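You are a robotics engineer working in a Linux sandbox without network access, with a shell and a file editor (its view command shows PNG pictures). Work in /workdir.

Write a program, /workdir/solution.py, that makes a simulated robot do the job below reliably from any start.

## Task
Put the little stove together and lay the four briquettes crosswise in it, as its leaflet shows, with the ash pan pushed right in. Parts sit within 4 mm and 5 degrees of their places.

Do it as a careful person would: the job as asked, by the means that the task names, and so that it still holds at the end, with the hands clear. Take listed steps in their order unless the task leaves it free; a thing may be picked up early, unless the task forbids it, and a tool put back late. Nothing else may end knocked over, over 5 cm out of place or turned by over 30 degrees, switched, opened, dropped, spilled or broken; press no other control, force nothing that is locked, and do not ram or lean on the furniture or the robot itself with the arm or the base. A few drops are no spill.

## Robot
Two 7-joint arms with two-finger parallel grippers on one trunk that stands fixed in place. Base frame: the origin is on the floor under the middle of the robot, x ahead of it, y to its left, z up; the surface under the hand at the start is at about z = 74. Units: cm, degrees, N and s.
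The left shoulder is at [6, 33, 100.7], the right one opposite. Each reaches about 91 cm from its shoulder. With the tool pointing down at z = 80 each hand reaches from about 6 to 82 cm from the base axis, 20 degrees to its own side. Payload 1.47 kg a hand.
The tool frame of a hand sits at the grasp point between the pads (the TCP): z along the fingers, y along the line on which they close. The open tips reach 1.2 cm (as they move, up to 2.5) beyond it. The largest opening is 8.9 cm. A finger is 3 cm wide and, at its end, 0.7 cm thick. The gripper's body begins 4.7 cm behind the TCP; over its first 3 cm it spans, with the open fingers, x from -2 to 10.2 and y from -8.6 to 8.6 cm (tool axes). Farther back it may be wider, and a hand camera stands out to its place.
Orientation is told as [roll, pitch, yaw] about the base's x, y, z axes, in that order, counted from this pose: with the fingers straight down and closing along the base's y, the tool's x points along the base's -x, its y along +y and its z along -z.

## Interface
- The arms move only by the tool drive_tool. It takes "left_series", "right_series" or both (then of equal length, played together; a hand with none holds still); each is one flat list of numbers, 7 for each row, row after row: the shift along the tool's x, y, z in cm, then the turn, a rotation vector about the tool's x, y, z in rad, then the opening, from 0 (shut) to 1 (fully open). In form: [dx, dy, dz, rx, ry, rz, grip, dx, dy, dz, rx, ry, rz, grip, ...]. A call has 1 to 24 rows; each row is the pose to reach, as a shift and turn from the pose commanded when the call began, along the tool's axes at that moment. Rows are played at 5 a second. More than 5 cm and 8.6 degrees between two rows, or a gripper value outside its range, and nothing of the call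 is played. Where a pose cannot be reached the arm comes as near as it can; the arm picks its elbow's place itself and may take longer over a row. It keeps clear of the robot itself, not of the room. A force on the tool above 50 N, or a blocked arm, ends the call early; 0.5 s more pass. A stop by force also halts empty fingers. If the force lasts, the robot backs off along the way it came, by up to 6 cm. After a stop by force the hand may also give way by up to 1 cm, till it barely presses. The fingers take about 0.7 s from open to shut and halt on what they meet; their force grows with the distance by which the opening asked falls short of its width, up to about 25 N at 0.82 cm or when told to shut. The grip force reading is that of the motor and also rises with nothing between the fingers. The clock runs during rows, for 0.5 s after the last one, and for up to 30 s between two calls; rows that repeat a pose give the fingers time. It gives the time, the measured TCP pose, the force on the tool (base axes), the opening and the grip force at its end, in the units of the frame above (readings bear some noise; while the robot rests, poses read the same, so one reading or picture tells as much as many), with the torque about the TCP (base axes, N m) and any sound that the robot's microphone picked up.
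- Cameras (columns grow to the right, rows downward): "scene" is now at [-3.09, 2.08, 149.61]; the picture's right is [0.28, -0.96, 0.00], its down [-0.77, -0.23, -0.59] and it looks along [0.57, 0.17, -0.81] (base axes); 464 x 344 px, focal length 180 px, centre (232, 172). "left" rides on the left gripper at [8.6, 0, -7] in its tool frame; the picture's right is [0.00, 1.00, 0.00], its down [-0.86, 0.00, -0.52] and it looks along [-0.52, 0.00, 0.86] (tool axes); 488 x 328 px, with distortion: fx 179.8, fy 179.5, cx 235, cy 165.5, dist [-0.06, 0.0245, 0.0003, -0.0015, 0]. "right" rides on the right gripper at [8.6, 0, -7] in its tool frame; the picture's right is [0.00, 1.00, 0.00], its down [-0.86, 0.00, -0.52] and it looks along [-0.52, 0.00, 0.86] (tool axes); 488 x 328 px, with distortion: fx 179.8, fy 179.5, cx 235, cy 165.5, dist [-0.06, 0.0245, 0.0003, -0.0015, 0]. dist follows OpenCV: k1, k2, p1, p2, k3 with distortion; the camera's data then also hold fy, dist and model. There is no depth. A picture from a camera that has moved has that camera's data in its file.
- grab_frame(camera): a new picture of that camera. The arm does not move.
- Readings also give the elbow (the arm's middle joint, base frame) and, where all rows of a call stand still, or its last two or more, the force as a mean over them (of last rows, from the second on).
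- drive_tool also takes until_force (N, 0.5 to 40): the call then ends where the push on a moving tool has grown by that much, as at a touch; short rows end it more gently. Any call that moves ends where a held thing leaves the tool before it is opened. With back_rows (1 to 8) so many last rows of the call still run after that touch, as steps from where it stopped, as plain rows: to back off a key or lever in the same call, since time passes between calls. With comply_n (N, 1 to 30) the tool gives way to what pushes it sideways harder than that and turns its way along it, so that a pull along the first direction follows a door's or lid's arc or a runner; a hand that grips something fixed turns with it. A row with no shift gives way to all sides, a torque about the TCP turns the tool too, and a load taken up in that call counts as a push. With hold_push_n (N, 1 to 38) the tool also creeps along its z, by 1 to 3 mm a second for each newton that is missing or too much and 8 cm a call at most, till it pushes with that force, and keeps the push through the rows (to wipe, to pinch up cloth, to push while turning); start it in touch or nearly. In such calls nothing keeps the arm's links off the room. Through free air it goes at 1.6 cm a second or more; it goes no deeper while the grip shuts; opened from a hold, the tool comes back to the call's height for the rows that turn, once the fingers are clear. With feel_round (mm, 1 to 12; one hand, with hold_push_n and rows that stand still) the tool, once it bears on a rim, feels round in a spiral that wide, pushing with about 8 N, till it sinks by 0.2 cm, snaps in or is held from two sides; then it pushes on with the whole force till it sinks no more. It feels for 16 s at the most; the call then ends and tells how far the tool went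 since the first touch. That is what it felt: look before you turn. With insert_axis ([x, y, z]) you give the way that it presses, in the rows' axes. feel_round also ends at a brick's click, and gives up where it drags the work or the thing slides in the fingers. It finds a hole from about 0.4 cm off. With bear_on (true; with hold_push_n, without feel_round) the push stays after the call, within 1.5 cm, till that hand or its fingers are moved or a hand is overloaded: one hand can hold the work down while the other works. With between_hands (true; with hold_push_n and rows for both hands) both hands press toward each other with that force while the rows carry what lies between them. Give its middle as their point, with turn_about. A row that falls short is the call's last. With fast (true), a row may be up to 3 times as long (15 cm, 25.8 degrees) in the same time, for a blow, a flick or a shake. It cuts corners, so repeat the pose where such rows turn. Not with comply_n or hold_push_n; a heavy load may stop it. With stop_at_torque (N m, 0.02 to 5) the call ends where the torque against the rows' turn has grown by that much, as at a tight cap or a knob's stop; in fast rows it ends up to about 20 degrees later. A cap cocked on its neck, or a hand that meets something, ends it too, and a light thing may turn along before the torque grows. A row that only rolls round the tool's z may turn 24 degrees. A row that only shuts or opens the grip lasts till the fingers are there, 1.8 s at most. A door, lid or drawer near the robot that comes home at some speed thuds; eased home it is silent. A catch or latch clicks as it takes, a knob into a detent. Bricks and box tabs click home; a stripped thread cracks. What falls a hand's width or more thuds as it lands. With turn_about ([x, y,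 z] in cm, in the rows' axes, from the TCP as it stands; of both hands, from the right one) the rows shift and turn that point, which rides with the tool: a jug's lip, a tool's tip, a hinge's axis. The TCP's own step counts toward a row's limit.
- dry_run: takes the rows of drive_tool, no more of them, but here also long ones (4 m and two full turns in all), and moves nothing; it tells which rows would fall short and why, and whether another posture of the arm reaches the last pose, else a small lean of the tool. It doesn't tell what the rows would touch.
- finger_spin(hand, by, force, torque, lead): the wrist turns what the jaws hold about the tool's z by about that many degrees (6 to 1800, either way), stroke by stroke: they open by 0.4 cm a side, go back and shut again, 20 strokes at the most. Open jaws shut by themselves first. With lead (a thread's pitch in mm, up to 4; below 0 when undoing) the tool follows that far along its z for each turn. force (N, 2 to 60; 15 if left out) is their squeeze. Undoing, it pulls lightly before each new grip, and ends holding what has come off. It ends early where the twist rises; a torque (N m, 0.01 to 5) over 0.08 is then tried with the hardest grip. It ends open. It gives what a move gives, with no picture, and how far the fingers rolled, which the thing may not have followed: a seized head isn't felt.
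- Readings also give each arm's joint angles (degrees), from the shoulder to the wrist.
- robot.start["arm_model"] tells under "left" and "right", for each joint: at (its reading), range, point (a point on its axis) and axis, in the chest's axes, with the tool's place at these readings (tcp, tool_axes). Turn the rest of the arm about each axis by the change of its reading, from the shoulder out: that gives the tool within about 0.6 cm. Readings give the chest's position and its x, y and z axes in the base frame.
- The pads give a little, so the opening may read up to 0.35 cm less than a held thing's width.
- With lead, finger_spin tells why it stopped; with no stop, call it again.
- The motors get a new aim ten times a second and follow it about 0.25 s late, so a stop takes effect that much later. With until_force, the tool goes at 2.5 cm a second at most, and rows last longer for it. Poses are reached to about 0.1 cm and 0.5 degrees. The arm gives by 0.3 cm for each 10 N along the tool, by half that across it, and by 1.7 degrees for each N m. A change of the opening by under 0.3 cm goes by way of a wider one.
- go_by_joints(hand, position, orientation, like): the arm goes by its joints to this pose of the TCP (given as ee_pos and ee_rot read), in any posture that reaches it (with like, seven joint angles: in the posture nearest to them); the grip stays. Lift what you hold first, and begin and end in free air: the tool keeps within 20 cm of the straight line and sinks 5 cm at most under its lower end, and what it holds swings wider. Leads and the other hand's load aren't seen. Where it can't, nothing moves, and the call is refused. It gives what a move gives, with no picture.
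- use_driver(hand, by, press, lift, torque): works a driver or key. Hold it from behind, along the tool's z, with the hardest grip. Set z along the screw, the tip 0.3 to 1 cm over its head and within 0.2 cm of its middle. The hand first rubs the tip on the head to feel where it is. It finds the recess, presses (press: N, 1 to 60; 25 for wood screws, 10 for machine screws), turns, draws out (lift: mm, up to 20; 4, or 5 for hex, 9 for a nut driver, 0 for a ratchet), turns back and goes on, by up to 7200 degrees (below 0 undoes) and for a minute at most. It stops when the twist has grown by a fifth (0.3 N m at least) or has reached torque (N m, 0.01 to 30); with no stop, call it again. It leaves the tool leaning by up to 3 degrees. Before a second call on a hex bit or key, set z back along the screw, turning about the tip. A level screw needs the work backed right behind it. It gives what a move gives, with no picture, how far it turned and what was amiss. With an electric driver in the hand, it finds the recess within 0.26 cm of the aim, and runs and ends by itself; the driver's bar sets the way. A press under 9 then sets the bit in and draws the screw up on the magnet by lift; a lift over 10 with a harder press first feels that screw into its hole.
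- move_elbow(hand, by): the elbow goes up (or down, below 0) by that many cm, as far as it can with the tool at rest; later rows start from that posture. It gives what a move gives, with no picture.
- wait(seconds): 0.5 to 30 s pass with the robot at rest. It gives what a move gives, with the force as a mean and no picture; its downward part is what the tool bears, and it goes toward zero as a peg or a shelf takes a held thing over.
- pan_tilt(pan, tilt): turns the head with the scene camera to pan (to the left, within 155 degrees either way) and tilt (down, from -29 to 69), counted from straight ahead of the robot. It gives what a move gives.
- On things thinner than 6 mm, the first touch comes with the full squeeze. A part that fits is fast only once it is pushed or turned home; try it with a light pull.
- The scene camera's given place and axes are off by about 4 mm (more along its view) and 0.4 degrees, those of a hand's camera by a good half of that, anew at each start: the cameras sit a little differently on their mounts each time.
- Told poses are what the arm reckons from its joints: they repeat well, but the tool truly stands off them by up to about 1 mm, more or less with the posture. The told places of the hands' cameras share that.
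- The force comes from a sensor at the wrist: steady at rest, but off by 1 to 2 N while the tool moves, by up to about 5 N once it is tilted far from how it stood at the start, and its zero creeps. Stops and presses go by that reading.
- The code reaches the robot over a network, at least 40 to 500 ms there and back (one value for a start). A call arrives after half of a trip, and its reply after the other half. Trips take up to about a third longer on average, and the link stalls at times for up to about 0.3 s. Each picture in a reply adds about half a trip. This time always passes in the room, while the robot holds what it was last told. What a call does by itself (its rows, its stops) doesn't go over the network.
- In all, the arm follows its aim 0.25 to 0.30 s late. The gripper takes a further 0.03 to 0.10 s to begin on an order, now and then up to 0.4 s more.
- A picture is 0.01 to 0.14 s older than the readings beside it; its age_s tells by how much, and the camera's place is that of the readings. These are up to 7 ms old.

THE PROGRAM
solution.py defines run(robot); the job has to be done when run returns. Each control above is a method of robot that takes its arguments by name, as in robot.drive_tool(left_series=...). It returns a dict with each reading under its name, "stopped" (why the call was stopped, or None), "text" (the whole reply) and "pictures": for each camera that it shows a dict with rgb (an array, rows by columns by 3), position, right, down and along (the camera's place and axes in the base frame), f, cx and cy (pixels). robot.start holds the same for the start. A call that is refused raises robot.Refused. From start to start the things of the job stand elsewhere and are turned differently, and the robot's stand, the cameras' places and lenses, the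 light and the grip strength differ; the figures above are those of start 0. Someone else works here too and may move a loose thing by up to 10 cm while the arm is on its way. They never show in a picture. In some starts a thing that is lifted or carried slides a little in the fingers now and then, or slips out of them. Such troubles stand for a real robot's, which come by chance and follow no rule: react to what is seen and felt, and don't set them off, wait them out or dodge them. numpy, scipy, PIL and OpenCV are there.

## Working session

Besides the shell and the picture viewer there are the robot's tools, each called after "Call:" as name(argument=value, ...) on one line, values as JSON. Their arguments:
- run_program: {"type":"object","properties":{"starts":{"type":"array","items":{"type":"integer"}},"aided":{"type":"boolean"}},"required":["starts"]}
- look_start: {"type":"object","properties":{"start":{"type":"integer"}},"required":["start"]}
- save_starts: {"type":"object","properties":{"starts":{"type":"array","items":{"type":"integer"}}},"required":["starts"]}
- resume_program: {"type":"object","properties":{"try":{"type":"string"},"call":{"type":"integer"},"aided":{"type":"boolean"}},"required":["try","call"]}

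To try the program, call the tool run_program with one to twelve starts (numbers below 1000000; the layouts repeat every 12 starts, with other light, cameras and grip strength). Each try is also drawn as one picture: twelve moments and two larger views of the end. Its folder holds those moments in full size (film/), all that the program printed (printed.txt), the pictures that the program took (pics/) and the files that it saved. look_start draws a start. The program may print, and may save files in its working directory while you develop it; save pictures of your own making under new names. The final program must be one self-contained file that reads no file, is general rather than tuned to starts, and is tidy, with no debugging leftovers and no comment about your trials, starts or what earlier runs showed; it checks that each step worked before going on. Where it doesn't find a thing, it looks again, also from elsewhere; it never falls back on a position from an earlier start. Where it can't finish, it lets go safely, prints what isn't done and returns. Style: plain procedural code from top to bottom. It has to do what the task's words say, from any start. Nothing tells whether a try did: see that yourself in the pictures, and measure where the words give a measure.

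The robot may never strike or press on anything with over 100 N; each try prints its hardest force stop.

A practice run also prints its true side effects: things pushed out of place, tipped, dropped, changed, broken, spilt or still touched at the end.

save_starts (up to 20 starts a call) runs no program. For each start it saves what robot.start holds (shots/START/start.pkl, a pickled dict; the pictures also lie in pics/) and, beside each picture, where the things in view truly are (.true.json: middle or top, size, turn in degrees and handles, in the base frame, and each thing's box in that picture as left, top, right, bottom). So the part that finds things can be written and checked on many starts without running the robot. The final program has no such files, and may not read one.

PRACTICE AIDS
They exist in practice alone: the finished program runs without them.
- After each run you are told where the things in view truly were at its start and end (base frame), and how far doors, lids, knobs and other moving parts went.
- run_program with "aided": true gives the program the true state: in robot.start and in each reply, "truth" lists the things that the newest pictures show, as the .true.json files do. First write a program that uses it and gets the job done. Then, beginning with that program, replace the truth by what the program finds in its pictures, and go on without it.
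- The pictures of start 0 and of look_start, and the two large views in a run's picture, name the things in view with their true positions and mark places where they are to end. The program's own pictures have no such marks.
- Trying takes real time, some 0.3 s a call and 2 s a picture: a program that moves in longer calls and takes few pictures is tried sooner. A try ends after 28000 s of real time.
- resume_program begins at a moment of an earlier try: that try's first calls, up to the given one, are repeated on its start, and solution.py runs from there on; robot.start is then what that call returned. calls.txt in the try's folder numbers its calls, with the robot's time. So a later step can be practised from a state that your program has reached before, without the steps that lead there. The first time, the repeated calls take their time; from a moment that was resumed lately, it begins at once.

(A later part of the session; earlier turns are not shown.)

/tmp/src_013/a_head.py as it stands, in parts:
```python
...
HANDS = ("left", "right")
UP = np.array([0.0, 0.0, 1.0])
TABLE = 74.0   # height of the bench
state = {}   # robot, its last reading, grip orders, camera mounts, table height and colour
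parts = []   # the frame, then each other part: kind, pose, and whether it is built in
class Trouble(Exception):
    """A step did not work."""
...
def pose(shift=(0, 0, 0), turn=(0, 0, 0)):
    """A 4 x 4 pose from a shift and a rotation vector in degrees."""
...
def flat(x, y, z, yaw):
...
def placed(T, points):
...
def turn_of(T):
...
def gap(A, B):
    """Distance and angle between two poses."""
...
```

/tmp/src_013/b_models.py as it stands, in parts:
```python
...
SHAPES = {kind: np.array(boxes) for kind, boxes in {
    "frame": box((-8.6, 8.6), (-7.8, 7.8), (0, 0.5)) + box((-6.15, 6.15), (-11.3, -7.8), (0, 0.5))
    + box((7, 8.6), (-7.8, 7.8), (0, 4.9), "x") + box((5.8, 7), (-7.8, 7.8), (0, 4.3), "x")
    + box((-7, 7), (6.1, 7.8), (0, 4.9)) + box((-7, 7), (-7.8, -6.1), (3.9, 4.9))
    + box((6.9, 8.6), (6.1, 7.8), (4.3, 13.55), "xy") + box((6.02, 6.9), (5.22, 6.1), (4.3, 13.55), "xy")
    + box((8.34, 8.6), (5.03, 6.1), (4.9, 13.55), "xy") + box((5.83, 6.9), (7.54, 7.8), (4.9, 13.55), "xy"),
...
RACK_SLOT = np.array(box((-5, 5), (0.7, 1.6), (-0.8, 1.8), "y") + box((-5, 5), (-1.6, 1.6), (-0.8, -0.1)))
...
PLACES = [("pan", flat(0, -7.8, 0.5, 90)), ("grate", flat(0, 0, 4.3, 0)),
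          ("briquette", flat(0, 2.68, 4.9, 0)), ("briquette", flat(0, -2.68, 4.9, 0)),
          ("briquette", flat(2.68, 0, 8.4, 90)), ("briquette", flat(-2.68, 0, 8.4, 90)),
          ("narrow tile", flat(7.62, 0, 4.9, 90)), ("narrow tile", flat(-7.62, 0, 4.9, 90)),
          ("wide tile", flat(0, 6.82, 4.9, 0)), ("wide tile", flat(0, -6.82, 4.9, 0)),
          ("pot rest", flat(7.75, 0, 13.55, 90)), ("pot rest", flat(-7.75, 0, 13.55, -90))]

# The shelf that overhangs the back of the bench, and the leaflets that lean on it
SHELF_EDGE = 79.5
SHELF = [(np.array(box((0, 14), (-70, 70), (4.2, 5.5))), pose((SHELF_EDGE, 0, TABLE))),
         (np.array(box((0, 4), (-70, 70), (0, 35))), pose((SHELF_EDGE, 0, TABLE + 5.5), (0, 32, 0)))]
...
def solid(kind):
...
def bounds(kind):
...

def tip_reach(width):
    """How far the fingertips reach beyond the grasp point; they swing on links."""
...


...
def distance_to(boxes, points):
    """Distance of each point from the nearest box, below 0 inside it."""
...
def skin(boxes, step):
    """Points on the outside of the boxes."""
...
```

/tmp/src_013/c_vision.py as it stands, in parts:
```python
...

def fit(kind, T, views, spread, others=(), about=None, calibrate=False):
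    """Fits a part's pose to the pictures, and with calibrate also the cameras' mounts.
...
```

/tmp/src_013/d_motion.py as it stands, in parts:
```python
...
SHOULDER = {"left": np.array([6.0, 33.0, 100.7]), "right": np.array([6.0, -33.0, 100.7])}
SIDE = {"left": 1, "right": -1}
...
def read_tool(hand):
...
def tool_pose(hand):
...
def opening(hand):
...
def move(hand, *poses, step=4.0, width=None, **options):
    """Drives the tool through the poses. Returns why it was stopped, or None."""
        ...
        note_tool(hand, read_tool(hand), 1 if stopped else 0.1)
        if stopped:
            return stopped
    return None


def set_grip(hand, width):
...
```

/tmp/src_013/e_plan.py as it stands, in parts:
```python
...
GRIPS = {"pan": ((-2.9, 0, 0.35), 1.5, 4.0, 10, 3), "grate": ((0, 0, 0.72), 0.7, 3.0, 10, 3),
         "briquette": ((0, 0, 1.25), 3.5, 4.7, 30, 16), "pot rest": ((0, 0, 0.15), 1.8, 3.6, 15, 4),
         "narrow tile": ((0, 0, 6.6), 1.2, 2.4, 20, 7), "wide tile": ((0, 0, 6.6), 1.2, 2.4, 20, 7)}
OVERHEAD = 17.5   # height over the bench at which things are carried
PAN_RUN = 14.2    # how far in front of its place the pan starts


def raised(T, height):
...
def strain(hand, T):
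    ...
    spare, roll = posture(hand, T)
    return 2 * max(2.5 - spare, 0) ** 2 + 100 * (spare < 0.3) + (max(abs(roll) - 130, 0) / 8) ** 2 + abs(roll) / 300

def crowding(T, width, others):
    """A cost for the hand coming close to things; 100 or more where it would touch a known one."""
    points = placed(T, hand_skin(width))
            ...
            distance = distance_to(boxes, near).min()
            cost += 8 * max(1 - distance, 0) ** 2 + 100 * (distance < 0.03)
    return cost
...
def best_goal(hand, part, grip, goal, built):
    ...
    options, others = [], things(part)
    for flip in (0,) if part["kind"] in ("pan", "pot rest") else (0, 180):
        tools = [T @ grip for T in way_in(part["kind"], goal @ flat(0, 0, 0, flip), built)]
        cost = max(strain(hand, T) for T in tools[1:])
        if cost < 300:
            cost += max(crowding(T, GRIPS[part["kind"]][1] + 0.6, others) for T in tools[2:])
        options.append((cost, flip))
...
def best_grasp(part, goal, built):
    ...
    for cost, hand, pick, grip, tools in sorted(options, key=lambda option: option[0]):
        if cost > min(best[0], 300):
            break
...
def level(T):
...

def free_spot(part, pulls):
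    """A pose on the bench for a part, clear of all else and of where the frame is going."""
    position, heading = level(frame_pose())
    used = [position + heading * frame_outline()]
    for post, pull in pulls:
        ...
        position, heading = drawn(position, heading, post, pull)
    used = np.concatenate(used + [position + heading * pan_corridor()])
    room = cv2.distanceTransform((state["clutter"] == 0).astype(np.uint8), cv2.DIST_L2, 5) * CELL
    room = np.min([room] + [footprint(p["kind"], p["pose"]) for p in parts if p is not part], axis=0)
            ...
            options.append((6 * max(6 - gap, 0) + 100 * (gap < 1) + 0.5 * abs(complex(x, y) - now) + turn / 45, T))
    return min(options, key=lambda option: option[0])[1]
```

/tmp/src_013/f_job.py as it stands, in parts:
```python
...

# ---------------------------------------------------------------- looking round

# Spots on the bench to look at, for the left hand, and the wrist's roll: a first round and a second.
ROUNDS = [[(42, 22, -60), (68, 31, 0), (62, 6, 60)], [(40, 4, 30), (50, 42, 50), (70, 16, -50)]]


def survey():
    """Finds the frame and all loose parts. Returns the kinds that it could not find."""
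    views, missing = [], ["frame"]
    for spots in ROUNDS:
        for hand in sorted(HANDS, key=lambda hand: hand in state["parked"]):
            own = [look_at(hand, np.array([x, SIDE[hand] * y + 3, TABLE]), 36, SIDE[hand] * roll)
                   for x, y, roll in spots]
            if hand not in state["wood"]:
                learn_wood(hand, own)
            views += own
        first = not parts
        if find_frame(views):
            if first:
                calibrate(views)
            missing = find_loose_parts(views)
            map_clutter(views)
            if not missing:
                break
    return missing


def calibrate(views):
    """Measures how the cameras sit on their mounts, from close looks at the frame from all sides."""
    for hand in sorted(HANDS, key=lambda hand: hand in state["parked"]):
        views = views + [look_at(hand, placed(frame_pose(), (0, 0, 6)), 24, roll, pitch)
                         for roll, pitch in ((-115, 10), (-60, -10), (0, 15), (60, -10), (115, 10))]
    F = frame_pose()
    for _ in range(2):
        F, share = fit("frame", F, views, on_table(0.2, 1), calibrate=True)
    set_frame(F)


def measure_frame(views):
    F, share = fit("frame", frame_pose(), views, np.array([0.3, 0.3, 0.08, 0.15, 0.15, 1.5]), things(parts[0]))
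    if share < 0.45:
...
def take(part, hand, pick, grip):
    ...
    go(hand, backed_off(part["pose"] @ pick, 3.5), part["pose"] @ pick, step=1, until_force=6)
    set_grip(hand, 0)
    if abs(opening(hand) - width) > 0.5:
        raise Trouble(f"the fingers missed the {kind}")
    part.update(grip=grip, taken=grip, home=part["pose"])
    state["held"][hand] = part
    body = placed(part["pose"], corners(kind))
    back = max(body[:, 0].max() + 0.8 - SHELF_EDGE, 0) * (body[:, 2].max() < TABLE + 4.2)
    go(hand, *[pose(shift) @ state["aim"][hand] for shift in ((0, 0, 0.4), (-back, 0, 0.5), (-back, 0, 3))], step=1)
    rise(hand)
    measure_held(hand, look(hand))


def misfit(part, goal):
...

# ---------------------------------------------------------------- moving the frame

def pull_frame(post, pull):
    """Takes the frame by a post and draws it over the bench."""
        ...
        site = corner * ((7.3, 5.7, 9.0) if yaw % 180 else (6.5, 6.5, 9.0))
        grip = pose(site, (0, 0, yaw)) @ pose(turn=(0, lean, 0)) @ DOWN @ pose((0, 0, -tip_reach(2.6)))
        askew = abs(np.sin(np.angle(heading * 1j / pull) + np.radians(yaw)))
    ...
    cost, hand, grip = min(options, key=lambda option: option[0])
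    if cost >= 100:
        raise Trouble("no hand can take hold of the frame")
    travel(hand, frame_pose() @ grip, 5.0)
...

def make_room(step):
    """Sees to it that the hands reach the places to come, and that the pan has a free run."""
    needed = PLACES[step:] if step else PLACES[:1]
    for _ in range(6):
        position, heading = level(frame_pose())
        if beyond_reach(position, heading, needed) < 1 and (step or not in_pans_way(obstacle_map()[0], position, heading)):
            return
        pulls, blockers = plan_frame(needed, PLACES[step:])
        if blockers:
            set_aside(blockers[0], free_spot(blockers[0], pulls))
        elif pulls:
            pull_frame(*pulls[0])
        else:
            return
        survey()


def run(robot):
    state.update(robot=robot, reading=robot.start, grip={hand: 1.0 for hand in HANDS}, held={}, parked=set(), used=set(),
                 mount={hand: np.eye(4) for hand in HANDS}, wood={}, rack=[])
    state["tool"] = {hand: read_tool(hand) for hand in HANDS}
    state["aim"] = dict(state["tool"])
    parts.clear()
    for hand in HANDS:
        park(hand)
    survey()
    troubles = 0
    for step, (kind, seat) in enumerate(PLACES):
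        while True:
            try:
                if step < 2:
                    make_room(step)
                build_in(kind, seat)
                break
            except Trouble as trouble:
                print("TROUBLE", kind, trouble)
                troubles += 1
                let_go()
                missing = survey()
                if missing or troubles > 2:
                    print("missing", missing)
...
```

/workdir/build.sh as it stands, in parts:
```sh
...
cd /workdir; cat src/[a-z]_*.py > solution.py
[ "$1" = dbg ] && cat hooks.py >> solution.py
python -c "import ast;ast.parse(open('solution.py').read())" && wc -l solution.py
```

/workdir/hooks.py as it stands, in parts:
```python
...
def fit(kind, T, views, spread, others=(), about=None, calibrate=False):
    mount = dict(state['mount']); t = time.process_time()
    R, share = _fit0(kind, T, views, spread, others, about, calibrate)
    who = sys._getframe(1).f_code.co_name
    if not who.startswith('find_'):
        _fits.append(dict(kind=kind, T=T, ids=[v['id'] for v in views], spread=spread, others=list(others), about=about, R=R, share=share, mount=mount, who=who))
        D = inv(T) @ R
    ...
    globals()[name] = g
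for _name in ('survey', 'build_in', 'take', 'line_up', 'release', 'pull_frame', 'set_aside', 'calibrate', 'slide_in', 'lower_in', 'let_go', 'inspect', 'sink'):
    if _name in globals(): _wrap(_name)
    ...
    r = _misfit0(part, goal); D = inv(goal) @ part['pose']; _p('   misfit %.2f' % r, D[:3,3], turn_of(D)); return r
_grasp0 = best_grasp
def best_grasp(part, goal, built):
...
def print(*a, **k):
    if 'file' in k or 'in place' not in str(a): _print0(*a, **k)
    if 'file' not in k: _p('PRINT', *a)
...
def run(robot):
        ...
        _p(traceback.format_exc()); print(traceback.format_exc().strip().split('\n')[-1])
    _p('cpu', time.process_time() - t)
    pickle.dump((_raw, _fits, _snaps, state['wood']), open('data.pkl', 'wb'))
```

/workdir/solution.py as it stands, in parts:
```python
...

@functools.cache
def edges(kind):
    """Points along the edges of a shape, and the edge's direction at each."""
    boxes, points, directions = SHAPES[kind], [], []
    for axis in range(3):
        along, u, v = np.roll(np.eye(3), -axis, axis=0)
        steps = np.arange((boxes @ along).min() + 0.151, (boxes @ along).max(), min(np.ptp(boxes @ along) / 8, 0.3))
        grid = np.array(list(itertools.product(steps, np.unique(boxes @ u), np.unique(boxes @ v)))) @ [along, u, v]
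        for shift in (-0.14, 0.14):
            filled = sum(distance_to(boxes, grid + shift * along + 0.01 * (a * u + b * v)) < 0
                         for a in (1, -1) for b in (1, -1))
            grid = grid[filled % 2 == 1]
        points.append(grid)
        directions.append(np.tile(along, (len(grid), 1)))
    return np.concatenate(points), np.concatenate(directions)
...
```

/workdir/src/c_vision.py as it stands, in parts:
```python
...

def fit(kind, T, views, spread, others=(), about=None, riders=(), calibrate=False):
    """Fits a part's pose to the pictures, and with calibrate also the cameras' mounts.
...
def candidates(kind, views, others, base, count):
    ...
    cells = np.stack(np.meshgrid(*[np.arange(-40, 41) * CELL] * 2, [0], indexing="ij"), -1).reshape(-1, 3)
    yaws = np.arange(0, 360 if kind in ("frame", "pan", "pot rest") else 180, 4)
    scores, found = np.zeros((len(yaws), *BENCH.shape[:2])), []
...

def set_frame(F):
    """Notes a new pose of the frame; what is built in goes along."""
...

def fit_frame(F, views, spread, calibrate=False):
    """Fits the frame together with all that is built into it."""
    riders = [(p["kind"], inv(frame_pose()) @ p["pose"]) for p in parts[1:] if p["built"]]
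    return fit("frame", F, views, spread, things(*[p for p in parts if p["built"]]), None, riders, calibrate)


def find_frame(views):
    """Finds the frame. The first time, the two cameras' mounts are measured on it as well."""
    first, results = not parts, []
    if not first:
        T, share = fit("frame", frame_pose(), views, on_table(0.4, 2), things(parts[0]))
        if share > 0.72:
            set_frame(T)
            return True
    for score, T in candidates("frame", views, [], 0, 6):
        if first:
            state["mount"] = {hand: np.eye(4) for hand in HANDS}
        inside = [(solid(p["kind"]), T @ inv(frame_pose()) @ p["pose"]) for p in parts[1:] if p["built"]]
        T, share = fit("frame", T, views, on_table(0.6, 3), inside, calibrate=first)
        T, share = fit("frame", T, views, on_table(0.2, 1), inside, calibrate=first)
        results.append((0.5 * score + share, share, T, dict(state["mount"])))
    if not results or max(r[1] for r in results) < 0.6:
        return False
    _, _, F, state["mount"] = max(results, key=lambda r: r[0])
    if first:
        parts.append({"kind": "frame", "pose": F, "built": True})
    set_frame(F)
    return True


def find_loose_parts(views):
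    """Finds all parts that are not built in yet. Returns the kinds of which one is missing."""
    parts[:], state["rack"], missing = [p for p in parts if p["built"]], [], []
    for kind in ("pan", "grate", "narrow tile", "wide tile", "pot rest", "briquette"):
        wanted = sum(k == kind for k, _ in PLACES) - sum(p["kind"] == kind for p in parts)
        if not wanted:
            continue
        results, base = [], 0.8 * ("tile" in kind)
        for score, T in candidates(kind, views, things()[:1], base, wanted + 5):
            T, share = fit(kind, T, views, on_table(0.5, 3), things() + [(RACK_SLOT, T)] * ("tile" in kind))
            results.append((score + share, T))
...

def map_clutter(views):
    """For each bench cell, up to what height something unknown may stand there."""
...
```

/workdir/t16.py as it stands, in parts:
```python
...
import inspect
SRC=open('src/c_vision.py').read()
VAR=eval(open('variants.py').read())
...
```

```bash
cd /workdir && python - <<'EOF'
def edit(path, pairs):
    s=open(path).read()
    for a,b in pairs:
        assert a in s,(path,a)
        s=s.replace(a,b)
    open(path,'w').write(s)

edit('src/b_models.py',[('''("pot rest", flat(7.75, 0, 13.55, 90)), ("pot rest", flat(-7.75, 0, 13.55, -90))]
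''','''("pot rest", flat(7.75, 0, 13.55, 90)), ("pot rest", flat(-7.75, 0, 13.55, -90))]
LAYERS = [0, 1, 2, 2, 3, 3, 4, 4, 4, 4, 5, 5]   # from the grate up, each layer covers those before it
'''),
('''def tip_reach(width):''','''def flips(kind):
    """The turns about the upright after which a part looks the same."""
    return (0,) if kind in ("frame", "pan", "pot rest") else (0, 180)


def tip_reach(width):''')])

s=open('src/c_vision.py').read()
a=s.index('def fit_frame');b=s.index('def map_clutter')
s=s[:a]+'''def fit_frame(F, views, spread, calibrate=False):
    """Fits the frame together with the tiles and rests that cover it."""
    built = [p for p in parts[1:] if p["built"]]
    riders = [PLACES[p["step"]] for p in built if LAYERS[p["step"]] > 3]
    inside = [(solid(p["kind"]), F @ inv(frame_pose()) @ p["pose"]) for p in built if LAYERS[p["step"]] <= 3]
    return fit("frame", F, views, spread, things(*parts[:1], *built) + inside, None, riders, calibrate)


def find_frame(views):
    """Finds the frame. The first time, the two cameras' mounts are measured on it as well."""
    first, results = not parts, []
    if not first:
        F, share = fit_frame(frame_pose(), views, on_table(0.4, 2))
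        if share > 0.72:
            set_frame(F)
            return True
    for score, F in candidates("frame", views, [], 0, 6):
        if first:
            state["mount"] = {hand: np.eye(4) for hand in HANDS}
        for spread in (on_table(0.6, 3), on_table(0.2, 1)):
            F, share = fit_frame(F, views, spread, first)
        results.append((0.5 * score + share, share, F, dict(state["mount"])))
    if not results or max(r[1] for r in results) < 0.6:
        return False
    _, _, F, state["mount"] = max(results, key=lambda r: r[0])
    if first:
        parts.append({"kind": "frame", "pose": F, "built": True, "step": None})
    set_frame(F)
    return True


def missing_kinds():
    """A kind for each part that has not been found."""
    kinds = [kind for kind, _ in PLACES]
    for part in parts[1:]:
        kinds.remove(part["kind"])
    return kinds


def add_part(kind, T):
    """Notes a part that has been found, unless something known takes up that room."""
    body = placed(T, skin(SHAPES[kind], 1))
    known = [(solid(p["kind"]), p["pose"]) for p in parts] + SHELF
    if max(np.mean(distance_to(boxes, placed(inv(P), body)) < -0.05) for boxes, P in known) < 0.08:
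        parts.append({"kind": kind, "pose": T, "built": False, "step": None})


def find_on_bench(views):
    """Finds the parts that stand the right way up on the bench or in the rack."""
    slots, state["rack"] = state["rack"], []
    for kind in ("pan", "grate", "narrow tile", "wide tile", "pot rest", "briquette"):
        results, racked = [], "tile" in kind
        if kind in missing_kinds():
            for score, T in candidates(kind, views, things()[:1], 0.8 * racked, missing_kinds().count(kind) + 5):
                T, share = fit(kind, T, views, on_table(0.5, 3), things() + [(RACK_SLOT, T)] * racked)
                results.append((score + share, T))
        for value, T in sorted(results, key=lambda r: -r[0]):
            body = placed(T, skin(SHAPES[kind], 1))
            shared = np.mean([distance_to(boxes, placed(inv(P), body)) < 0.3 for boxes, P in things()], axis=1)
            if kind in missing_kinds() and value > 0.95 and shared.max() < 0.15:
                parts.append({"kind": kind, "pose": T, "built": False, "step": None})
                state["rack"] += [T] * racked
    if all(any(gap(T, slot)[0] < 1.5 for slot in slots) for T in state["rack"]):
        state["rack"] = slots


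def find_again(former, views):
    """Looks for each missing part round the pose at which it was last known."""
    for part in former:
        kind, T = part["kind"], part["pose"]
        if kind in missing_kinds():
            for scale in (1, 0.3):
                T, share = fit(kind, T, views, scale * np.array([0.6, 0.6, 0.4, 3, 3, 5]), things())
            if share > 0.5:
                add_part(kind, T)


'''+s[b:]
s=s.replace('''np.arange(0, 360 if kind in ("frame", "pan", "pot rest") else 180, 4)''','''np.arange(0, 360 // len(flips(kind)), 4)''')
open('src/c_vision.py','w').write(s)

edit('src/d_motion.py',[('''        if stopped:
            return stopped
    return None
''','''        if hand in state["held"] and opening(hand) < GRIPS[state["held"][hand]["kind"]][1] - 0.45:
            raise Trouble(f"the {state['held'].pop(hand)['kind']} slipped out of the fingers")
        if stopped:
            return stopped
    return None
''')])

edit('src/e_plan.py',[
('''+ 100 * (spare < 0.3) +''','''+ FAR * (spare < 0.3) +'''),
('''PAN_RUN = 14.2    # how far in front of its place the pan starts
''','''PAN_RUN = 14.2    # how far in front of its place the pan starts
TOUCH, FAR = 100, 1000   # the costs of a grasp at which the hand touches something, or is out of reach
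'''),
('''; 100 or more where it would touch a known one."""''','''."""'''),
('''** 2 + 100 * (distance < 0.03)''','''** 2 + TOUCH * (distance < 0.03)'''),
('''for flip in (0,) if part["kind"] in ("pan", "pot rest") else (0, 180):''','''for flip in flips(part["kind"]):'''),
('''        if cost < 300:
''','''        if cost < FAR:
'''),
('''if cost > min(best[0], 300):''','''if cost > min(best[0], FAR):'''),
('''def free_spot(part, pulls):
    """A pose on the bench for a part, clear of all else and of where the frame is going."""
    position, heading = level(frame_pose())
''','''def free_spots(part, pulls=()):
    """Poses to put a part aside, clear of all else and of where the frame is going; the best first."""
    if "tile" in part["kind"]:
        return [T for T in state["rack"] if all(p is part or gap(T, p["pose"])[0] > 1.5 for p in parts)]
    position, heading = level(frame_pose())
'''),
('''    used = np.concatenate(used + [position + heading * pan_corridor()])
''','''    used = np.concatenate(used + [position + heading * pan_corridor()] * (0 in open_steps()))
'''),
('''    return min(options, key=lambda option: option[0])[1]
''','''    return [T for _, T in sorted(options, key=lambda option: option[0])[:400]]
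'''),
])
edit('src/c_vision.py',[('''def set_frame(F):''','''def open_steps():
    return [step for step in range(len(PLACES)) if all(p["step"] != step for p in parts)]


def set_frame(F):''')])

s=open('src/f_job.py').read()
s=s[:s.index('# ---------------------------------------------------------------- looking round')]+'''# ---------------------------------------------------------------- looking round

# Spots on the bench to look at, for the left hand, and the wrist's roll: a first round and a second.
ROUNDS = [[(42, 22, -60), (68, 31, 0), (62, 6, 60)], [(40, 4, 30), (50, 42, 50), (70, 16, -50)]]


def free_hand_first():
    return sorted(HANDS, key=lambda hand: hand in state["parked"])


def look_at_frame(hand):
    return [look_at(hand, placed(frame_pose(), (0, 0, 6)), 24, roll, pitch)
            for roll, pitch in ((-115, 10), (-60, -10), (0, 15), (60, -10), (115, 10))]


def nearer_hand():
    return min(HANDS, key=lambda hand: norm(frame_pose()[:3, 3] - SHOULDER[hand]) + 8 * (hand in state["parked"]))


def calibrate(views):
    """Measures how the cameras sit on their mounts, from close looks at the frame from all sides."""
    for hand in free_hand_first():
        views = views + look_at_frame(hand)
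    for _ in range(2):
        set_frame(fit_frame(frame_pose(), views, on_table(0.2, 1), True)[0])


def survey(closely=False):
    """Finds the frame and the loose parts; with closely it also checks what is in the stove."""
    views, close, found = [], [], False
    former = [p for p in parts if not p["built"]]
    for spots in ROUNDS:
        for hand in free_hand_first():
            own = [look_at(hand, np.array([x, SIDE[hand] * y + 3, TABLE]), 36, SIDE[hand] * roll)
                   for x, y, roll in spots]
            if hand not in state["wood"]:
                learn_wood(hand, own)
            views += own
        first = not parts
        parts[:] = [p for p in parts if p["built"]]
        found = find_frame(views)
        if found:
            if first:
                calibrate(views)
            elif closely and not close:
                close = look_at_frame(nearer_hand())
                measure_frame(close)
            find_on_bench(views)
            find_again(former, views + close)
            map_clutter(views)
            if not missing_kinds():
                break
    if not found:
        raise Trouble("the frame is not in sight")
    if close:
        check_stove(close)


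def measure_frame(views):
    F, share = fit_frame(frame_pose(), views, np.array([0.3, 0.3, 0.08, 0.15, 0.15, 1.5]))
    if share < 0.45:
        raise Trouble("the frame is not where it was")
    set_frame(F)


def measure_loose(part, views):
    """Measures a part that lies loose; the last picture alone has to bear it out."""
    T, share = fit(part["kind"], part["pose"], views, on_table(0.4, 3), things(part))
    if min(share, fit(part["kind"], T, views[-1:], on_table(0.03, 0.2), things(part))[1]) < 0.45:
        raise Trouble(f"the {part['kind']} is not where it was")
    part["pose"] = T


def corners(kind):
    return skin(SHAPES[kind], 30)


def apart(kind, A, B):
    """How far a part's corners are apart in two poses."""
    return norm(placed(A, corners(kind)) - placed(B, corners(kind)), axis=1).max()


def measure_held(hand, view, swung=False):
    """Measures how the part sits in the fingers, in which it may have slid or swung."""
    part, tool = state["held"][hand], tool_pose(hand)
    kind, others, start = part["kind"], things(part), tool @ inv(part["taken"])
    if kind == "briquette":
        dark = [(bounds(p["kind"]), p["pose"]) for p in parts if p is not part and LOOKS[p["kind"]][0] == "dark"]
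        view = {**view, "clear": view["clear"] * uncovered(view, dark)}
    T, share = fit(kind, start, [view], np.array([0.25, 0.06, 0.25, 0.5, 0.5, 0.5]), others, about=tool)
    if kind != "briquette" and (swung or share < 0.65 or kind == "pan"):
        wide = fit(kind, start, [view], np.array([0.6, 0.08, 0.6, 0.7, 4, 0.7]), others, about=tool)
        if wide[1] > share + (0 if swung else 0.05):
            T, share = wide
        if share < 0.45:
            raise Trouble(f"the {kind} sits askew in the fingers")
    if apart(kind, T, start) > 0.5:
        part["taken"] = inv(T) @ tool
    part.update(pose=T, grip=inv(T) @ tool)


def off_place(part, step):
    """By how many cm and degrees a part is off a place."""
    middle = pose(bounds(part["kind"])[0].mean(0))
    return min((gap(part["pose"] @ middle, frame_pose() @ PLACES[step][1] @ flat(0, 0, 0, flip) @ middle)
                for flip in flips(part["kind"])), key=lambda off: off[1])


def measure_placed(part, views):
    """Measures a part that has been let go in the stove. Returns whether the pictures bear it out."""
    spread = np.array([0.3, 0.3, 0.05, 0.1, 0.5, 2] if part["kind"] == "briquette" else [0.3, 0.3, 0.2, 1, 1, 2])
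    T, share = fit(part["kind"], part["pose"], views, spread, things(part))
    if share > 0.4:
        part["pose"] = T
    return share > 0.4


def check_stove(views):
    """Counts as loose again what has left its place, together with all that covers it."""
    for part in [p for p in parts[1:] if p["built"]]:
        layer = LAYERS[part["step"]] if part["built"] else None
        above = [p for p in parts[1:] if p["built"] and layer and LAYERS[p["step"]] > layer]
        if part["built"] and not (above and layer < 3):
            seen = measure_placed(part, views)
            distance, angle = off_place(part, part["step"])
            if distance > 0.45 or angle > 5 or not (seen or above):
                for loose in [part, *above]:
                    loose.update(built=False, step=None)


# ---------------------------------------------------------------- taking and putting

# Heights over its place at which a part is lined up, how closely, and how far it then has to drop freely
LEVELS = {"grate": ((9.9, 0.1, 8.7), (1.2, 0.08, 0.8)), "briquette": ((1.2, 0.12, 0.1),), "pot rest": ((2.1, 0.08, 1.4),),
          "narrow tile": ((9.2, 0.07, 1.8),), "wide tile": ((9.2, 0.07, 1.8),)}
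NUDGES = [(0, 0), (0, 0), (0.12, 0), (-0.12, 0), (0, 0.12), (0, -0.12), (0.25, 0), (-0.25, 0)]


def release(hand, width):
    state["held"].pop(hand, None)
    set_grip(hand, width + 0.7)
    go(hand, backed_off(state["aim"][hand], 4.5), step=1.5)


def way_out(part):
    """The level shift that frees a part to be lifted: out of the frame's mouth, or from under the shelf."""
    body = placed(part["pose"], corners(part["kind"]))
    x, y, z = placed(inv(frame_pose()), body).T
    if part["kind"] == "pan" and abs(x).max() < 9 and y.max() < 7 and z.max() < 5:
        return -frame_pose()[:3, 1] * max(y.max() + 9, 0)
    return np.array([-1, 0, 0]) * max(body[:, 0].max() + 0.8 - SHELF_EDGE, 0) * (body[:, 2].max() < TABLE + 4.2)


def take(part, hand, pick, grip):
    kind = part["kind"]
    _, width, wide, _, _ = GRIPS[kind]
    travel(hand, backed_off(part["pose"] @ pick, 4.5), wide)
    views = [look(hand)]
    measure_loose(part, views)
    go(hand, backed_off(part["pose"] @ pick, 4.5), step=3, until_force=8)
    measure_loose(part, views + [look(hand)])
    go(hand, backed_off(part["pose"] @ pick, 3.5), part["pose"] @ pick, step=1, until_force=6)
    set_grip(hand, 0)
    view, tool = look(hand), tool_pose(hand)
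    off = inv(part["pose"] @ pick) @ tool
    grip = grip @ pose(off[:3, 3] * (1, 0, 1), turn_of(off) * (0, 1, 0))
    share = fit(kind, tool @ inv(grip), [view], np.array([0.1, 0.1, 0.1, 1, 0.5, 1]), things(part), about=tool)[1]
    if abs(opening(hand) - width) > 0.45 or share < 0.4:
        release(hand, max(opening(hand), width))
        raise Trouble(f"the fingers missed the {kind}")
    out = way_out(part)
    part.update(grip=grip, taken=grip, home=None if in_stove(part) else pose(out) @ part["pose"])
    state["held"][hand] = part
    go(hand, *[pose(shift) @ state["aim"][hand] for shift in (0.4 * UP, out + 0.4 * UP, out + 3 * UP)], step=1)


def misfit(part, goal):
    """How far the part's lower corners are from where they would be at the goal, seen from above."""
    foot = corners(part["kind"])
    foot = foot[foot[:, 2] < 1.2]
    return abs(placed(inv(goal) @ part["pose"], foot) - foot)[:, :2].max()


def line_up(hand, seat, closely, swung=False):
    """Brings the held part to a pose in the frame, measuring both in the same picture."""
    part = state["held"][hand]
    for _ in range(4):
        go(hand, frame_pose() @ seat @ part["grip"], step=1, until_force=6)
        view = look(hand)
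        measure_held(hand, view, swung)
        measure_frame([view])
        if misfit(part, frame_pose() @ seat) < closely:
            break


def sink(hand, goal, force):
    """Lowers the held part straight to the goal's height, or until it bears. Returns the height left."""
    part = state["held"][hand]
    move(hand, raised(state["aim"][hand], goal[2, 3] - part["pose"][2, 3]), step=0.3, until_force=force)
    return part["pose"][2, 3] - goal[2, 3]


def has_swung(hand):
    """Whether the held part has caught at one end and swung round in the fingers."""
    part = state["held"][hand]
    view = look(hand)
    T, share = fit(part["kind"], part["pose"], [view], np.array([0.1, 0.08, 0.1, 0.7, 6, 0.7]), things(part),
                   about=tool_pose(hand) @ pose((0, 0, 1.7)))
    return gap(T, part["pose"])[1] > 3


def lower_in(hand, seat):
    part = state["held"][hand]
    kind = part["kind"]
    travel(hand, frame_pose() @ seat @ part["grip"])
    view = look(hand)
    measure_held(hand, view)
    measure_frame([view])
    for height, closely, drop in LEVELS[kind]:
        for attempt, nudge in enumerate(NUDGES):
            line_up(hand, seat @ pose((*nudge, height)), closely, attempt > 0)
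            over = state["aim"][hand]
            if sink(hand, frame_pose() @ raised(seat, height - drop), 3) < 0.25 and not ("tile" in kind and has_swung(hand)):
                break
            go(hand, over, step=1)
        else:
            raise Trouble(f"the {kind} catches on its way down")
    if sink(hand, frame_pose() @ raised(seat, -0.4), 3 if kind == "briquette" else 7) > 1.3:
        raise Trouble(f"the {kind} does not go down into its place")


def slide_in(hand, seat):
    part = state["held"][hand]

    def before(distance, aside, height):
        return frame_pose() @ seat @ pose((-distance, aside, height)) @ part["grip"]

    travel(hand, before(PAN_RUN, 0, 0))
    for height in (3, 0.4):
        measure_held(hand, look(hand))
        go(hand, before(PAN_RUN, 0, height), step=1, until_force=6)
    for attempt, aside in enumerate((0, 0, 0.2, -0.2, 0.4, -0.4)):
        measure_held(hand, look(hand), attempt > 0)
        go(hand, before(PAN_RUN, aside, 0.4), step=1)
        move(hand, before(3, aside, 0.4), step=0.5, until_force=4)
        if gap(part["pose"], frame_pose() @ seat)[0] < 9:
            break
        go(hand, before(PAN_RUN, aside, 0.4), step=1)
    else:
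        raise Trouble("the pan catches at the frame's mouth")
    line_up(hand, seat @ pose((-3, 0, 0.3)), 0.2)
    for force in (3, 5):
        move(hand, before(-0.3, 0, 0.1), step=0.2, until_force=force)
        if (inv(frame_pose() @ seat) @ part["pose"])[0, 3] > -0.15:
            break


def put_down(hand, spot):
    part = state["held"][hand]
    spot = spot @ flat(0, 0, 0, best_goal(hand, part, part["grip"], spot, False)[1])
    travel(hand, spot @ part["grip"])
    go(hand, raised(spot, 3) @ part["grip"], step=2, until_force=8)
    sink(hand, raised(spot, -0.5), 3)
    release(hand, GRIPS[part["kind"]][1])


def let_go():
    """Puts what a hand still holds back where it came from, or on a free spot."""
    for hand, part in list(state["held"].items()):
        go(hand, pose(way_out(part)) @ state["aim"][hand], step=1)
        spots = free_spots(part) if part["home"] is None else [part["home"]]
        spot = next((T for T in spots if best_goal(hand, part, part["grip"], T, False)[0] < TOUCH), part["home"])
        if spot is None:
            raise Trouble(f"there is no room to put the {part['kind']} down")
        put_down(hand, spot)


def set_aside(part, spots):
    """Moves a part to the first of the spots to which a hand can bring it."""
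    for spot in spots[::1 + len(spots) // 12]:
        cost, *grasp = best_grasp(part, spot, False)
        if cost < FAR:
            take(part, *grasp)
            return put_down(grasp[0], spot)
    raise Trouble(f"no hand can move the {part['kind']}")


def in_stove(part):
    x, y, _ = placed(inv(frame_pose()) @ part["pose"], skin(SHAPES[part["kind"]], 2)).T
    return bool(((abs(x) < 8) & (abs(y) < 7.2)).any())


def build_in(step):
    """Fetches a part for this step, puts it in its place, and looks whether it sits right."""
    kind, seat = PLACES[step]
    loose = [p for p in parts if p["kind"] == kind and not p["built"]]
    if not loose:
        raise Trouble(f"no {kind} is in sight")
    options = [(best_grasp(part, frame_pose() @ seat, True), part) for part in [p for p in loose if in_stove(p)] or loose]
    (cost, *grasp), part = min(options, key=lambda option: option[0][0])
    if cost >= FAR:
        return set_aside(part, [T for T in free_spots(part) if abs(T[1, 3]) < 12 and T[0, 3] < 60])
    hand = grasp[0]
    take(part, *grasp)
    seat = seat @ flat(0, 0, 0, best_goal(hand, part, part["grip"], frame_pose() @ seat, True)[1])
    (slide_in if kind == "pan" else lower_in)(hand, seat)
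    release(hand, GRIPS[kind][1])
    part["pose"] = frame_pose() @ seat
    view = look(hand)
    measure_frame([view])
    if not (measure_placed(part, [view]) and count_in(part, step)):
        raise Trouble(f"the {kind} does not sit right")


def count_in(part, step):
    """Counts the part as built in if it lies in this place."""
    distance, angle = off_place(part, step)
    if part["kind"] == PLACES[step][0] and distance < (0.3 if part["kind"] == "briquette" else 0.36) and angle < 3.5:
        part.update(built=True, step=step)
    return part["built"]


'''+s[s.index('# ---------------------------------------------------------------- moving the frame'):s.index('def make_room')]+'''def make_room(step):
    """Sees to it that the hands reach the places to come, and that the pan has a free run."""
    needed = PLACES[step:] if step else PLACES[:1]
    for _ in range(6):
        position, heading = level(frame_pose())
        if beyond_reach(position, heading, needed) < 1 and (step or not in_pans_way(obstacle_map()[0], position, heading)):
            return
        pulls, blockers = plan_frame(needed, PLACES[step:])
        if blockers:
            set_aside(blockers[0], free_spots(blockers[0], pulls))
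        elif pulls:
            pull_frame(*pulls[0])
        else:
            return
        survey()


# ---------------------------------------------------------------- the job

def work_on(step):
    """Does the next thing toward a step: what lies loose in the stove is dealt with first."""
    strays = sorted((p for p in parts if not p["built"] and in_stove(p)), key=lambda p: p["pose"][2, 3])
    if strays and any(count_in(strays[0], other) for other in open_steps() if LAYERS[other] == LAYERS[step]):
        return
    if len(strays) > 1 or strays and strays[0]["kind"] != PLACES[step][0]:
        return set_aside(strays[-1], free_spots(strays[-1]))
    if step < 2 and not strays:
        make_room(step)
    build_in(step)


def run(robot):
    state.update(robot=robot, reading=robot.start, grip={hand: 1.0 for hand in HANDS}, held={}, parked=set(), used=set(),
                 mount={hand: np.eye(4) for hand in HANDS}, wood={}, rack=[])
    state["tool"] = {hand: read_tool(hand) for hand in HANDS}
    state["aim"] = dict(state["tool"])
    parts.clear()
    for attempt in range(8):
        try:
            let_go()
            survey(closely=attempt > 0)
            for _ in range(3 * len(PLACES)):
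                if open_steps():
                    work_on(open_steps()[0])
            check_stove(look_at_frame(nearer_hand()))
            if not open_steps():
                break
        except Trouble as trouble:
            print(f"Looking again, as {trouble}.")
    try:
        let_go()
        for hand in HANDS:
            park(hand)
    except Trouble as trouble:
        print(f"The hands are not clear: {trouble}.")
    left = [PLACES[step][0] for step in open_steps()]
    print("Not in place: " + ", ".join(left) if left else "The stove is together.")
'''
s=s.replace('''    if cost >= 100:
        raise Trouble("no hand can take hold of the frame")''','''    if cost >= TOUCH:
        raise Trouble("no hand can take hold of the frame")''')
s=s.replace('''    set_grip(hand, 0)
    position, heading = level(frame_pose())
    path = [lifted(*drawn(position, heading, post, pull * s)) @ grip for s in np.linspace(0, 1, int(abs(pull)) + 2)[1:]]
    move(hand, *path, step=1.3)
    set_frame(tool_pose(hand) @ inv(grip))
    set_frame(lifted(*level(frame_pose())))
    set_grip(hand, 5.0)
    go(hand, raised(state["aim"][hand], 7), step=2)
    rise(hand)
    F, share = fit("frame", frame_pose(), [look(hand)], on_table(1, 5), things(parts[0]))
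    set_frame(F)
''','''    set_grip(hand, 0)
    if abs(opening(hand) - POST_WIDTH) > 0.5:
        release(hand, 4.3)
        raise Trouble("the fingers missed the frame")
    position, heading = level(frame_pose())
    path = [lifted(*drawn(position, heading, post, pull * s)) @ grip for s in np.linspace(0, 1, int(abs(pull)) + 2)[1:]]
    move(hand, *path, step=1.3)
    set_frame(lifted(*level(tool_pose(hand) @ inv(grip))))
    release(hand, 4.3)
''')
s=s.replace('tip_reach(2.6)','tip_reach(POST_WIDTH)').replace('''def pull_frame(post, pull):''','''POST_WIDTH = 2.6


def pull_frame(post, pull):''')
open('src/f_job.py','w').write(s)
EOF
grep -h -A12 ">> pull_frame" runs/013_start*/log.txt | grep "drive . 3 " | sed 's/.*op //' | cut -c1-5 | sort | uniq -c | sort -rn | head -20 | tr '\n' ' '; grep -h "pull_frame frame" runs/013*/log.txt | sed 's/.*share//;s/ERR.*//;s/  */ /g' | head -20; sed -n 1,12p runs/013_start0/log.txt | cut -c1-150
```

```text
     13 2.6 J       6 4.96        6 2.59        5 4.97        3 5.0 J       2 4.99        2 4.95        1 5.03   0.87 moved [-0.1 -0.11 0.01] [ 0.02 0.07 -0.09] 
 0.94 moved [-0.1 -0.1 0.05] [ 0.06 -0.02 -0.07] 
 0.95 moved [ 0.04 -0.04 -0.03] [ 0. -0.02 -0.02] 
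 0.93 moved [0.79 0.91 0.09] [-0.01 0.04 -7.27] 
 0.93 moved [ 0.62 -0.77 0.07] [ 0.01 0. -5.74] 
 0.91 moved [ 0.97 -1.41 0.04] [ 0.06 0.02 -9.39] 
 0.87 moved [ 0.47 -0.37 0.03] [ 0.02 -0.07 -3.28] 
 0.93 moved [0.08 0. 0.08] [ 0.07 0. -0.1 ] 
 0.88 moved [-0.16 -0.09 0.1 ] [ 0.07 0.04 -0.2 ] 
 0.85 moved [ 0.05 -0.13 0.01] [ 0.02 0.01 -0.14] 
 0.91 moved [-0.01 0.04 -0. ] [0.03 0.01 0.09] 
 0.92 moved [-0.02 -0.17 -0.01] [ 0.04 -0. -0.21] 
 0.89 moved [-0.03 -0.13 -0.01] [ 0.06 0.01 -0.09] 
 0.91 moved [-0.02 0.05 -0.01] [ 0.07 0.04 -0.12] 
 0.94 moved [ 0.2 0.01 -0. ] [ 0.07 -0.01 -0.09] 
 0.91 moved [-0.03 0.09 0.04] [-0.03 -0.01 0.16] 
 0.82 moved [ 0.02 -0.02 0.18] [-0. -0.09 -0.1 ] 
 0.91 moved [-0.4 -0.33 0.17] [0.03 0.03 2.9 ] 
 0.93 moved [-0.04 0.01 0.11] [ 0.05 0.01 -0.38] 
   3.7 #1 go_by l 0 {'position': [36, 55, 106]} [ 35.99  55.01 106.05] [   0.2    0.1 -144. ] F [ 0.1  0.1 -0.1] T [-0.01  0.01  0.  ] op 8.89 J [ -2 
   7.8 #2 go_by r 0 {'position': [36, -55, 106]} [ 36.03 -55.01 105.99] [  0.   0. 144.] F [ 0.5 -0.2  0.5] T [0.04 0.06 0.  ] op 8.89 J [ -1 122   0]
   7.8 >> survey
  12.2 #3 drive l 17  [ 40.26  30.42 100.45] [  0.2  20.  107.5] F [0.3 0.  0.3] T [ 0.01  0.06 -0.01] op 8.89 J [ -6 141 -86]  
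  12.2 #4 look left view 0
  17.2 #5 drive l 13  [ 62.29  33.92 100.45] [   0.1   20.1 -179.3] F [-0.2  0.2  0. ] T [-0.02 -0.03  0.01] op 8.89 J [  8 114   0]  
  17.2 #6 look left view 1
  20.3 #7 drive l 7  [ 57.42   5.59 100.37] [  -0.3   20.1 -143.3] F [-0.4  0.3  0. ] T [-0.04 -0.03 -0.02] op 8.89 J [20 94 84]  
  20.3 #8 look left view 2
  25.0 #9 drive l 12  [ 36.12  54.81 105.94] [   0.2    0.2 -144.2] F [-0.2 -0.1  0. ] T [ 0.02 -0.02  0.  ] op 8.89 J [-22 122   8]  
  27.4 #10 go_by l 0 {'position': [36, 55, 106]} [ 36.01  55.04 106.05] [   0.2    0.2 -144.2] F [-0.1 -0.1  0.1] T [ 0.01 -0.01  0.  ] op 8.89 J [ -1
  32.0 #11 drive r 18  [ 41.11 -24.63 100.48] [ -0.1  20.  -98.8] F [ 0.3 -0.1 -0.1] T [0.03 0.03 0.03] op 8.89 J [ -1 138 -88]  
```

```bash
cd /workdir && cat > ed.py <<'EOF'
def edit(path, pairs):
    s=open(path).read()
    for a,b in pairs:
        assert a in s,(path,a)
        s=s.replace(a,b)
    open(path,'w').write(s)
def between(path,a,b,new):
    s=open(path).read();i=s.index(a);j=s.index(b,i) if b else len(s)
    open(path,'w').write(s[:i]+new+s[j:])
EOF
python - <<'EOF'
from ed import *
between('src/c_vision.py','def add_part','def find_on_bench','''@functools.cache
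def core(kind):
    """Points a little way inside a part."""
    inset = np.minimum(0.25, 0.45 * np.diff(SHAPES[kind], axis=1)) * [[1], [-1]]
    return skin(SHAPES[kind] + inset, 1)


def add_part(kind, T):
    """Notes a part that has been found, unless something known takes up that room."""
    if max(np.mean(distance_to(boxes, placed(inv(P) @ T, core(kind))) < -0.1) for boxes, P in things()) < 0.1:
        parts.append({"kind": kind, "pose": T, "built": False, "step": None})


''')
edit('src/f_job.py',[('''            let_go()
            survey(closely''','''            let_go()
            for hand in HANDS:
                park(hand)
            survey(closely''')])
edit('hooks.py',[('''def fit(kind, T, views, spread, others=(), about=None, calibrate=False):''','''def fit(kind, T, views, spread, others=(), about=None, riders=(), calibrate=False):'''),
('_fit0(kind, T, views, spread, others, about, calibrate)','_fit0(kind, T, views, spread, others, about, riders, calibrate)'),
('''    if not who.startswith('find_'):''','''    if who == 'fit_frame': who = sys._getframe(2).f_code.co_name
    if who not in ('find_frame', 'find_on_bench', 'find_fallen'):'''),
('about=about, R=R,','about=about, riders=riders, R=R,'),
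("'let_go', 'inspect', 'sink'","'let_go', 'check_stove', 'put_down'"),
("""    if 'file' in k or 'in place' not in str(a): _print0(*a, **k)""","""    _print0(*a, **k)"""),
('''    _p('cpu', time.process_time() - t)
''','''    _p('cpu', time.process_time() - t)
    _p('calls', _n[0])
'''),
('''_grasp0 = best_grasp''','''_off0 = off_place
def off_place(part, step):
    r = _off0(part, step); _p('   off_place', step, part['kind'], '%.2f %.1f' % r); return r
_grasp0 = best_grasp''')])
EOF
./build.sh dbg; python -m pyflakes solution.py 2>/dev/null | head; python -c "import solution" ; rm -f log.txt
```

```text
1516 solution.py
```

Call:
run_program(starts=[3,6,11], aided=true)

```text
start 3: the program ran to its end; ended at 724 s after 379 calls; force stops 0; side effects: none; picture: runs/014_start3/film.png
truly, at the start (base frame, cm): stove frame middle [66.2, 2.8, 81.5], turned -89.0 degrees; ash pan middle [39.3, 14.8, 75.8], turned -48.0 degrees; grate middle [50.9, 39.8, 74.8], turned 165.0 degrees; test briquette middle [72.0, -9.3, 75.7], turned 0.0 degrees; test briquette middle [72.9, -14.9, 75.7], turned 175.0 degrees; test briquette middle [75.6, -20.7, 75.7], turned 2.0 degrees; test briquette middle [71.4, -27.6, 75.7], turned -170.0 degrees; narrow clay tile middle [64.7, 25.3, 79.0], turned -67.0 degrees; narrow clay tile middle [67.8, 26.7, 79.0], turned -67.0 degrees; wide clay tile middle [70.9, 28.0, 79.0], turned -67.0 degrees; wide clay tile middle [74.1, 29.4, 79.0], turned -67.0 degrees; pot rest middle [42.6, -8.4, 75.0], turned 93.0 degrees; pot rest middle [58.2, -16.8, 75.0], turned -161.0 degrees; wrapped briquette middle [42.0, 68.7, 75.9], turned 4.0 degrees; address label middle [59.5, 80.5, 81.5], turned -90.0 degrees;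 wrapped briquette middle [42.0, 76.1, 75.9], turned 2.0 degrees
truly, at the end (base frame, cm): stove frame middle [50.3, 10.2, 81.5], turned -65.0 degrees; ash pan middle [48.5, 9.4, 76.3], turned -65.0 degrees; grate middle [51.9, 11.0, 79.2], turned 115.0 degrees; test briquette middle [49.7, 10.0, 80.7], turned 114.0 degrees; test briquette middle [53.0, 8.5, 84.2], turned -155.0 degrees; test briquette middle [50.8, 13.4, 84.2], turned 24.0 degrees; test briquette middle [54.3, 12.2, 80.7], turned -66.0 degrees; narrow clay tile middle [55.1, 4.1, 83.2], turned 25.0 degrees; narrow clay tile middle [48.8, 18.0, 83.2], turned 25.0 degrees; wide clay tile middle [58.1, 13.8, 83.2], turned -66.0 degrees; wide clay tile middle [45.7, 8.1, 83.2], turned 115.0 degrees; pot rest middle [49.4, 16.2, 88.6], turned 115.0 degrees; pot rest middle [54.2, 5.8, 88.6], turned -65.0 degrees; wrapped briquette middle [42.0, 68.7, 75.9], turned 4.0 degrees; guide plate middle [51.3, -64.0, 75.7], turned -90.0 degrees; ejector disc middle [50.0, -44.5, 74.8], turned -90.0 degrees
Looking again, as the pot rest slipped out of the fingers.
The stove is together.

start 6: the program ran to its end; ended at 848 s after 372 calls; force stops 0; side effects: none; picture: runs/014_start6/film.png
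truly, at the start (base frame, cm): stove frame middle [65.3, 9.0, 81.5], turned -90.0 degrees; ash pan middle [54.7, 27.0, 75.8], turned -90.0 degrees; grate middle [49.3, 45.7, 74.8], turned 134.0 degrees; test briquette middle [64.8, -3.9, 75.7], turned -11.0 degrees; test briquette middle [73.1, -13.3, 75.7], turned -109.0 degrees; test briquette middle [60.1, -18.7, 75.7], turned -81.0 degrees; test briquette middle [72.0, -21.7, 75.7], turned -180.0 degrees; narrow clay tile middle [66.9, 39.5, 79.0], turned -90.0 degrees; narrow clay tile middle [70.3, 39.5, 79.0], turned -90.0 degrees; wide clay tile middle [73.7, 39.5, 79.0], turned -90.0 degrees; wide clay tile middle [77.1, 39.5, 79.0], turned -90.0 degrees; pot rest middle [48.8, -15.3, 75.0], turned 28.0 degrees; pot rest middle [39.2, 7.0, 75.0], turned -19.0 degrees; wrapped briquette middle [42.0, 73.7, 75.9], turned 4.0 degrees; wrapped briquette middle [42.0, 81.1, 75.9], turned 2.0 degrees; firelighter box middle [58.0, 73.5, 75.5], turned -2.0 degrees
truly, at the end (base frame, cm): stove frame middle [52.3, 9.7, 81.5], turned -47.0 degrees; ash pan middle [50.9, 8.3, 76.3], turned -46.0 degrees; grate middle [53.6, 10.9, 79.2], turned 134.0 degrees; test briquette middle [55.5, 12.8, 80.7], turned -47.0 degrees; test briquette middle [51.6, 9.1, 80.7], turned -47.0 degrees; test briquette middle [55.4, 9.0, 84.2], turned -137.0 degrees; test briquette middle [51.6, 12.8, 84.2], turned -137.0 degrees; narrow clay tile middle [58.8, 5.5, 83.2], turned 44.0 degrees; narrow clay tile middle [48.4, 16.5, 83.2], turned 43.0 degrees; wide clay tile middle [58.6, 15.6, 83.2], turned 133.0 degrees; wide clay tile middle [48.6, 6.2, 83.2], turned -46.0 degrees; pot rest middle [49.6, 15.1, 88.6], turned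 133.0 degrees; pot rest middle [57.5, 6.8, 88.6], turned -47.0 degrees; guide plate middle [51.3, -59.0, 75.7], turned -90.0 degrees; plate rest middle [51.3, -59.0, 74.6], turned -90.0 degrees; wrapped briquette middle [42.0, 73.7, 75.9], turned 4.0 degrees
The stove is together.

start 11: the program ran to its end; ended at 1350 s after 624 calls; force stops 0; side effects: none; picture: runs/014_start11/film.png
truly, at the start (base frame, cm): stove frame middle [67.4, 18.4, 81.5], turned -170.0 degrees; ash pan middle [47.1, 22.9, 75.8], turned 164.0 degrees; grate middle [52.9, 40.4, 74.8], turned -4.0 degrees; test briquette middle [72.5, -1.9, 75.7], turned 8.0 degrees; test briquette middle [71.2, -10.0, 75.7], turned 171.0 degrees; test briquette middle [72.3, -16.1, 75.7], turned 1.0 degrees; test briquette middle [69.7, -23.2, 75.7], turned 169.0 degrees; narrow clay tile middle [66.2, 38.4, 79.0], turned -89.0 degrees; narrow clay tile middle [69.6, 38.5, 79.0], turned -89.0 degrees; wide clay tile middle [73.0, 38.5, 79.0], turned -89.0 degrees; wide clay tile middle [76.4, 38.6, 79.0], turned -89.0 degrees; pot rest middle [41.0, 1.6, 75.0], turned 148.0 degrees; pot rest middle [56.1, -15.9, 75.0], turned 2.0 degrees; ejector disc middle [50.5, -31.5, 74.8], turned -90.0 degrees; press pipe middle [58.5, -30.5, 77.7], turned -90.0 degrees; wrapped briquette middle [42.0, 73.7, 75.9], turned 4.0 degrees
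truly, at the end (base frame, cm): stove frame middle [57.0, 10.1, 81.5], turned 147.0 degrees; ash pan middle [58.2, 12.0, 76.3], turned 147.0 degrees; grate middle [56.2, 8.6, 79.2], turned -33.0 degrees; test briquette middle [57.4, 10.8, 80.7], turned -33.0 degrees; test briquette middle [53.9, 10.0, 84.2], turned -123.0 degrees; test briquette middle [58.4, 7.2, 84.2], turned 58.0 degrees; test briquette middle [54.7, 6.3, 80.7], turned -33.0 degrees; narrow clay tile middle [49.8, 12.7, 83.2], turned 58.0 degrees; narrow clay tile middle [62.5, 4.5, 83.2], turned 57.0 degrees; wide clay tile middle [52.4, 3.0, 83.2], turned -33.0 degrees; wide clay tile middle [59.8, 14.4, 83.2], turned 147.0 degrees; pot rest middle [51.3, 11.7, 88.6], turned 147.0 degrees; pot rest middle [60.9, 5.5, 88.6], turned -33.0 degrees; guide plate middle [51.3, -59.0, 75.7], turned -90.0 degrees; plate rest middle [51.3, -59.0, 74.6], turned -90.0 degrees; wrapped briquette middle [42.0, 73.7, 75.9], turned 4.0 degrees
Looking again, as the briquette does not sit right.
Looking again, as the briquette does not sit right.
Looking again, as the pot rest slipped out of the fingers.
Looking again, as the right hand was stopped: stopped in row 1 (right hand): the held thing left the tool; the commanded pose is now the measured one.
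Looking again, as the pan is not where it was.
Looking again, as the pan is not where it was.
Looking again, as no hand can take hold of the frame.
Not in place: pan
```

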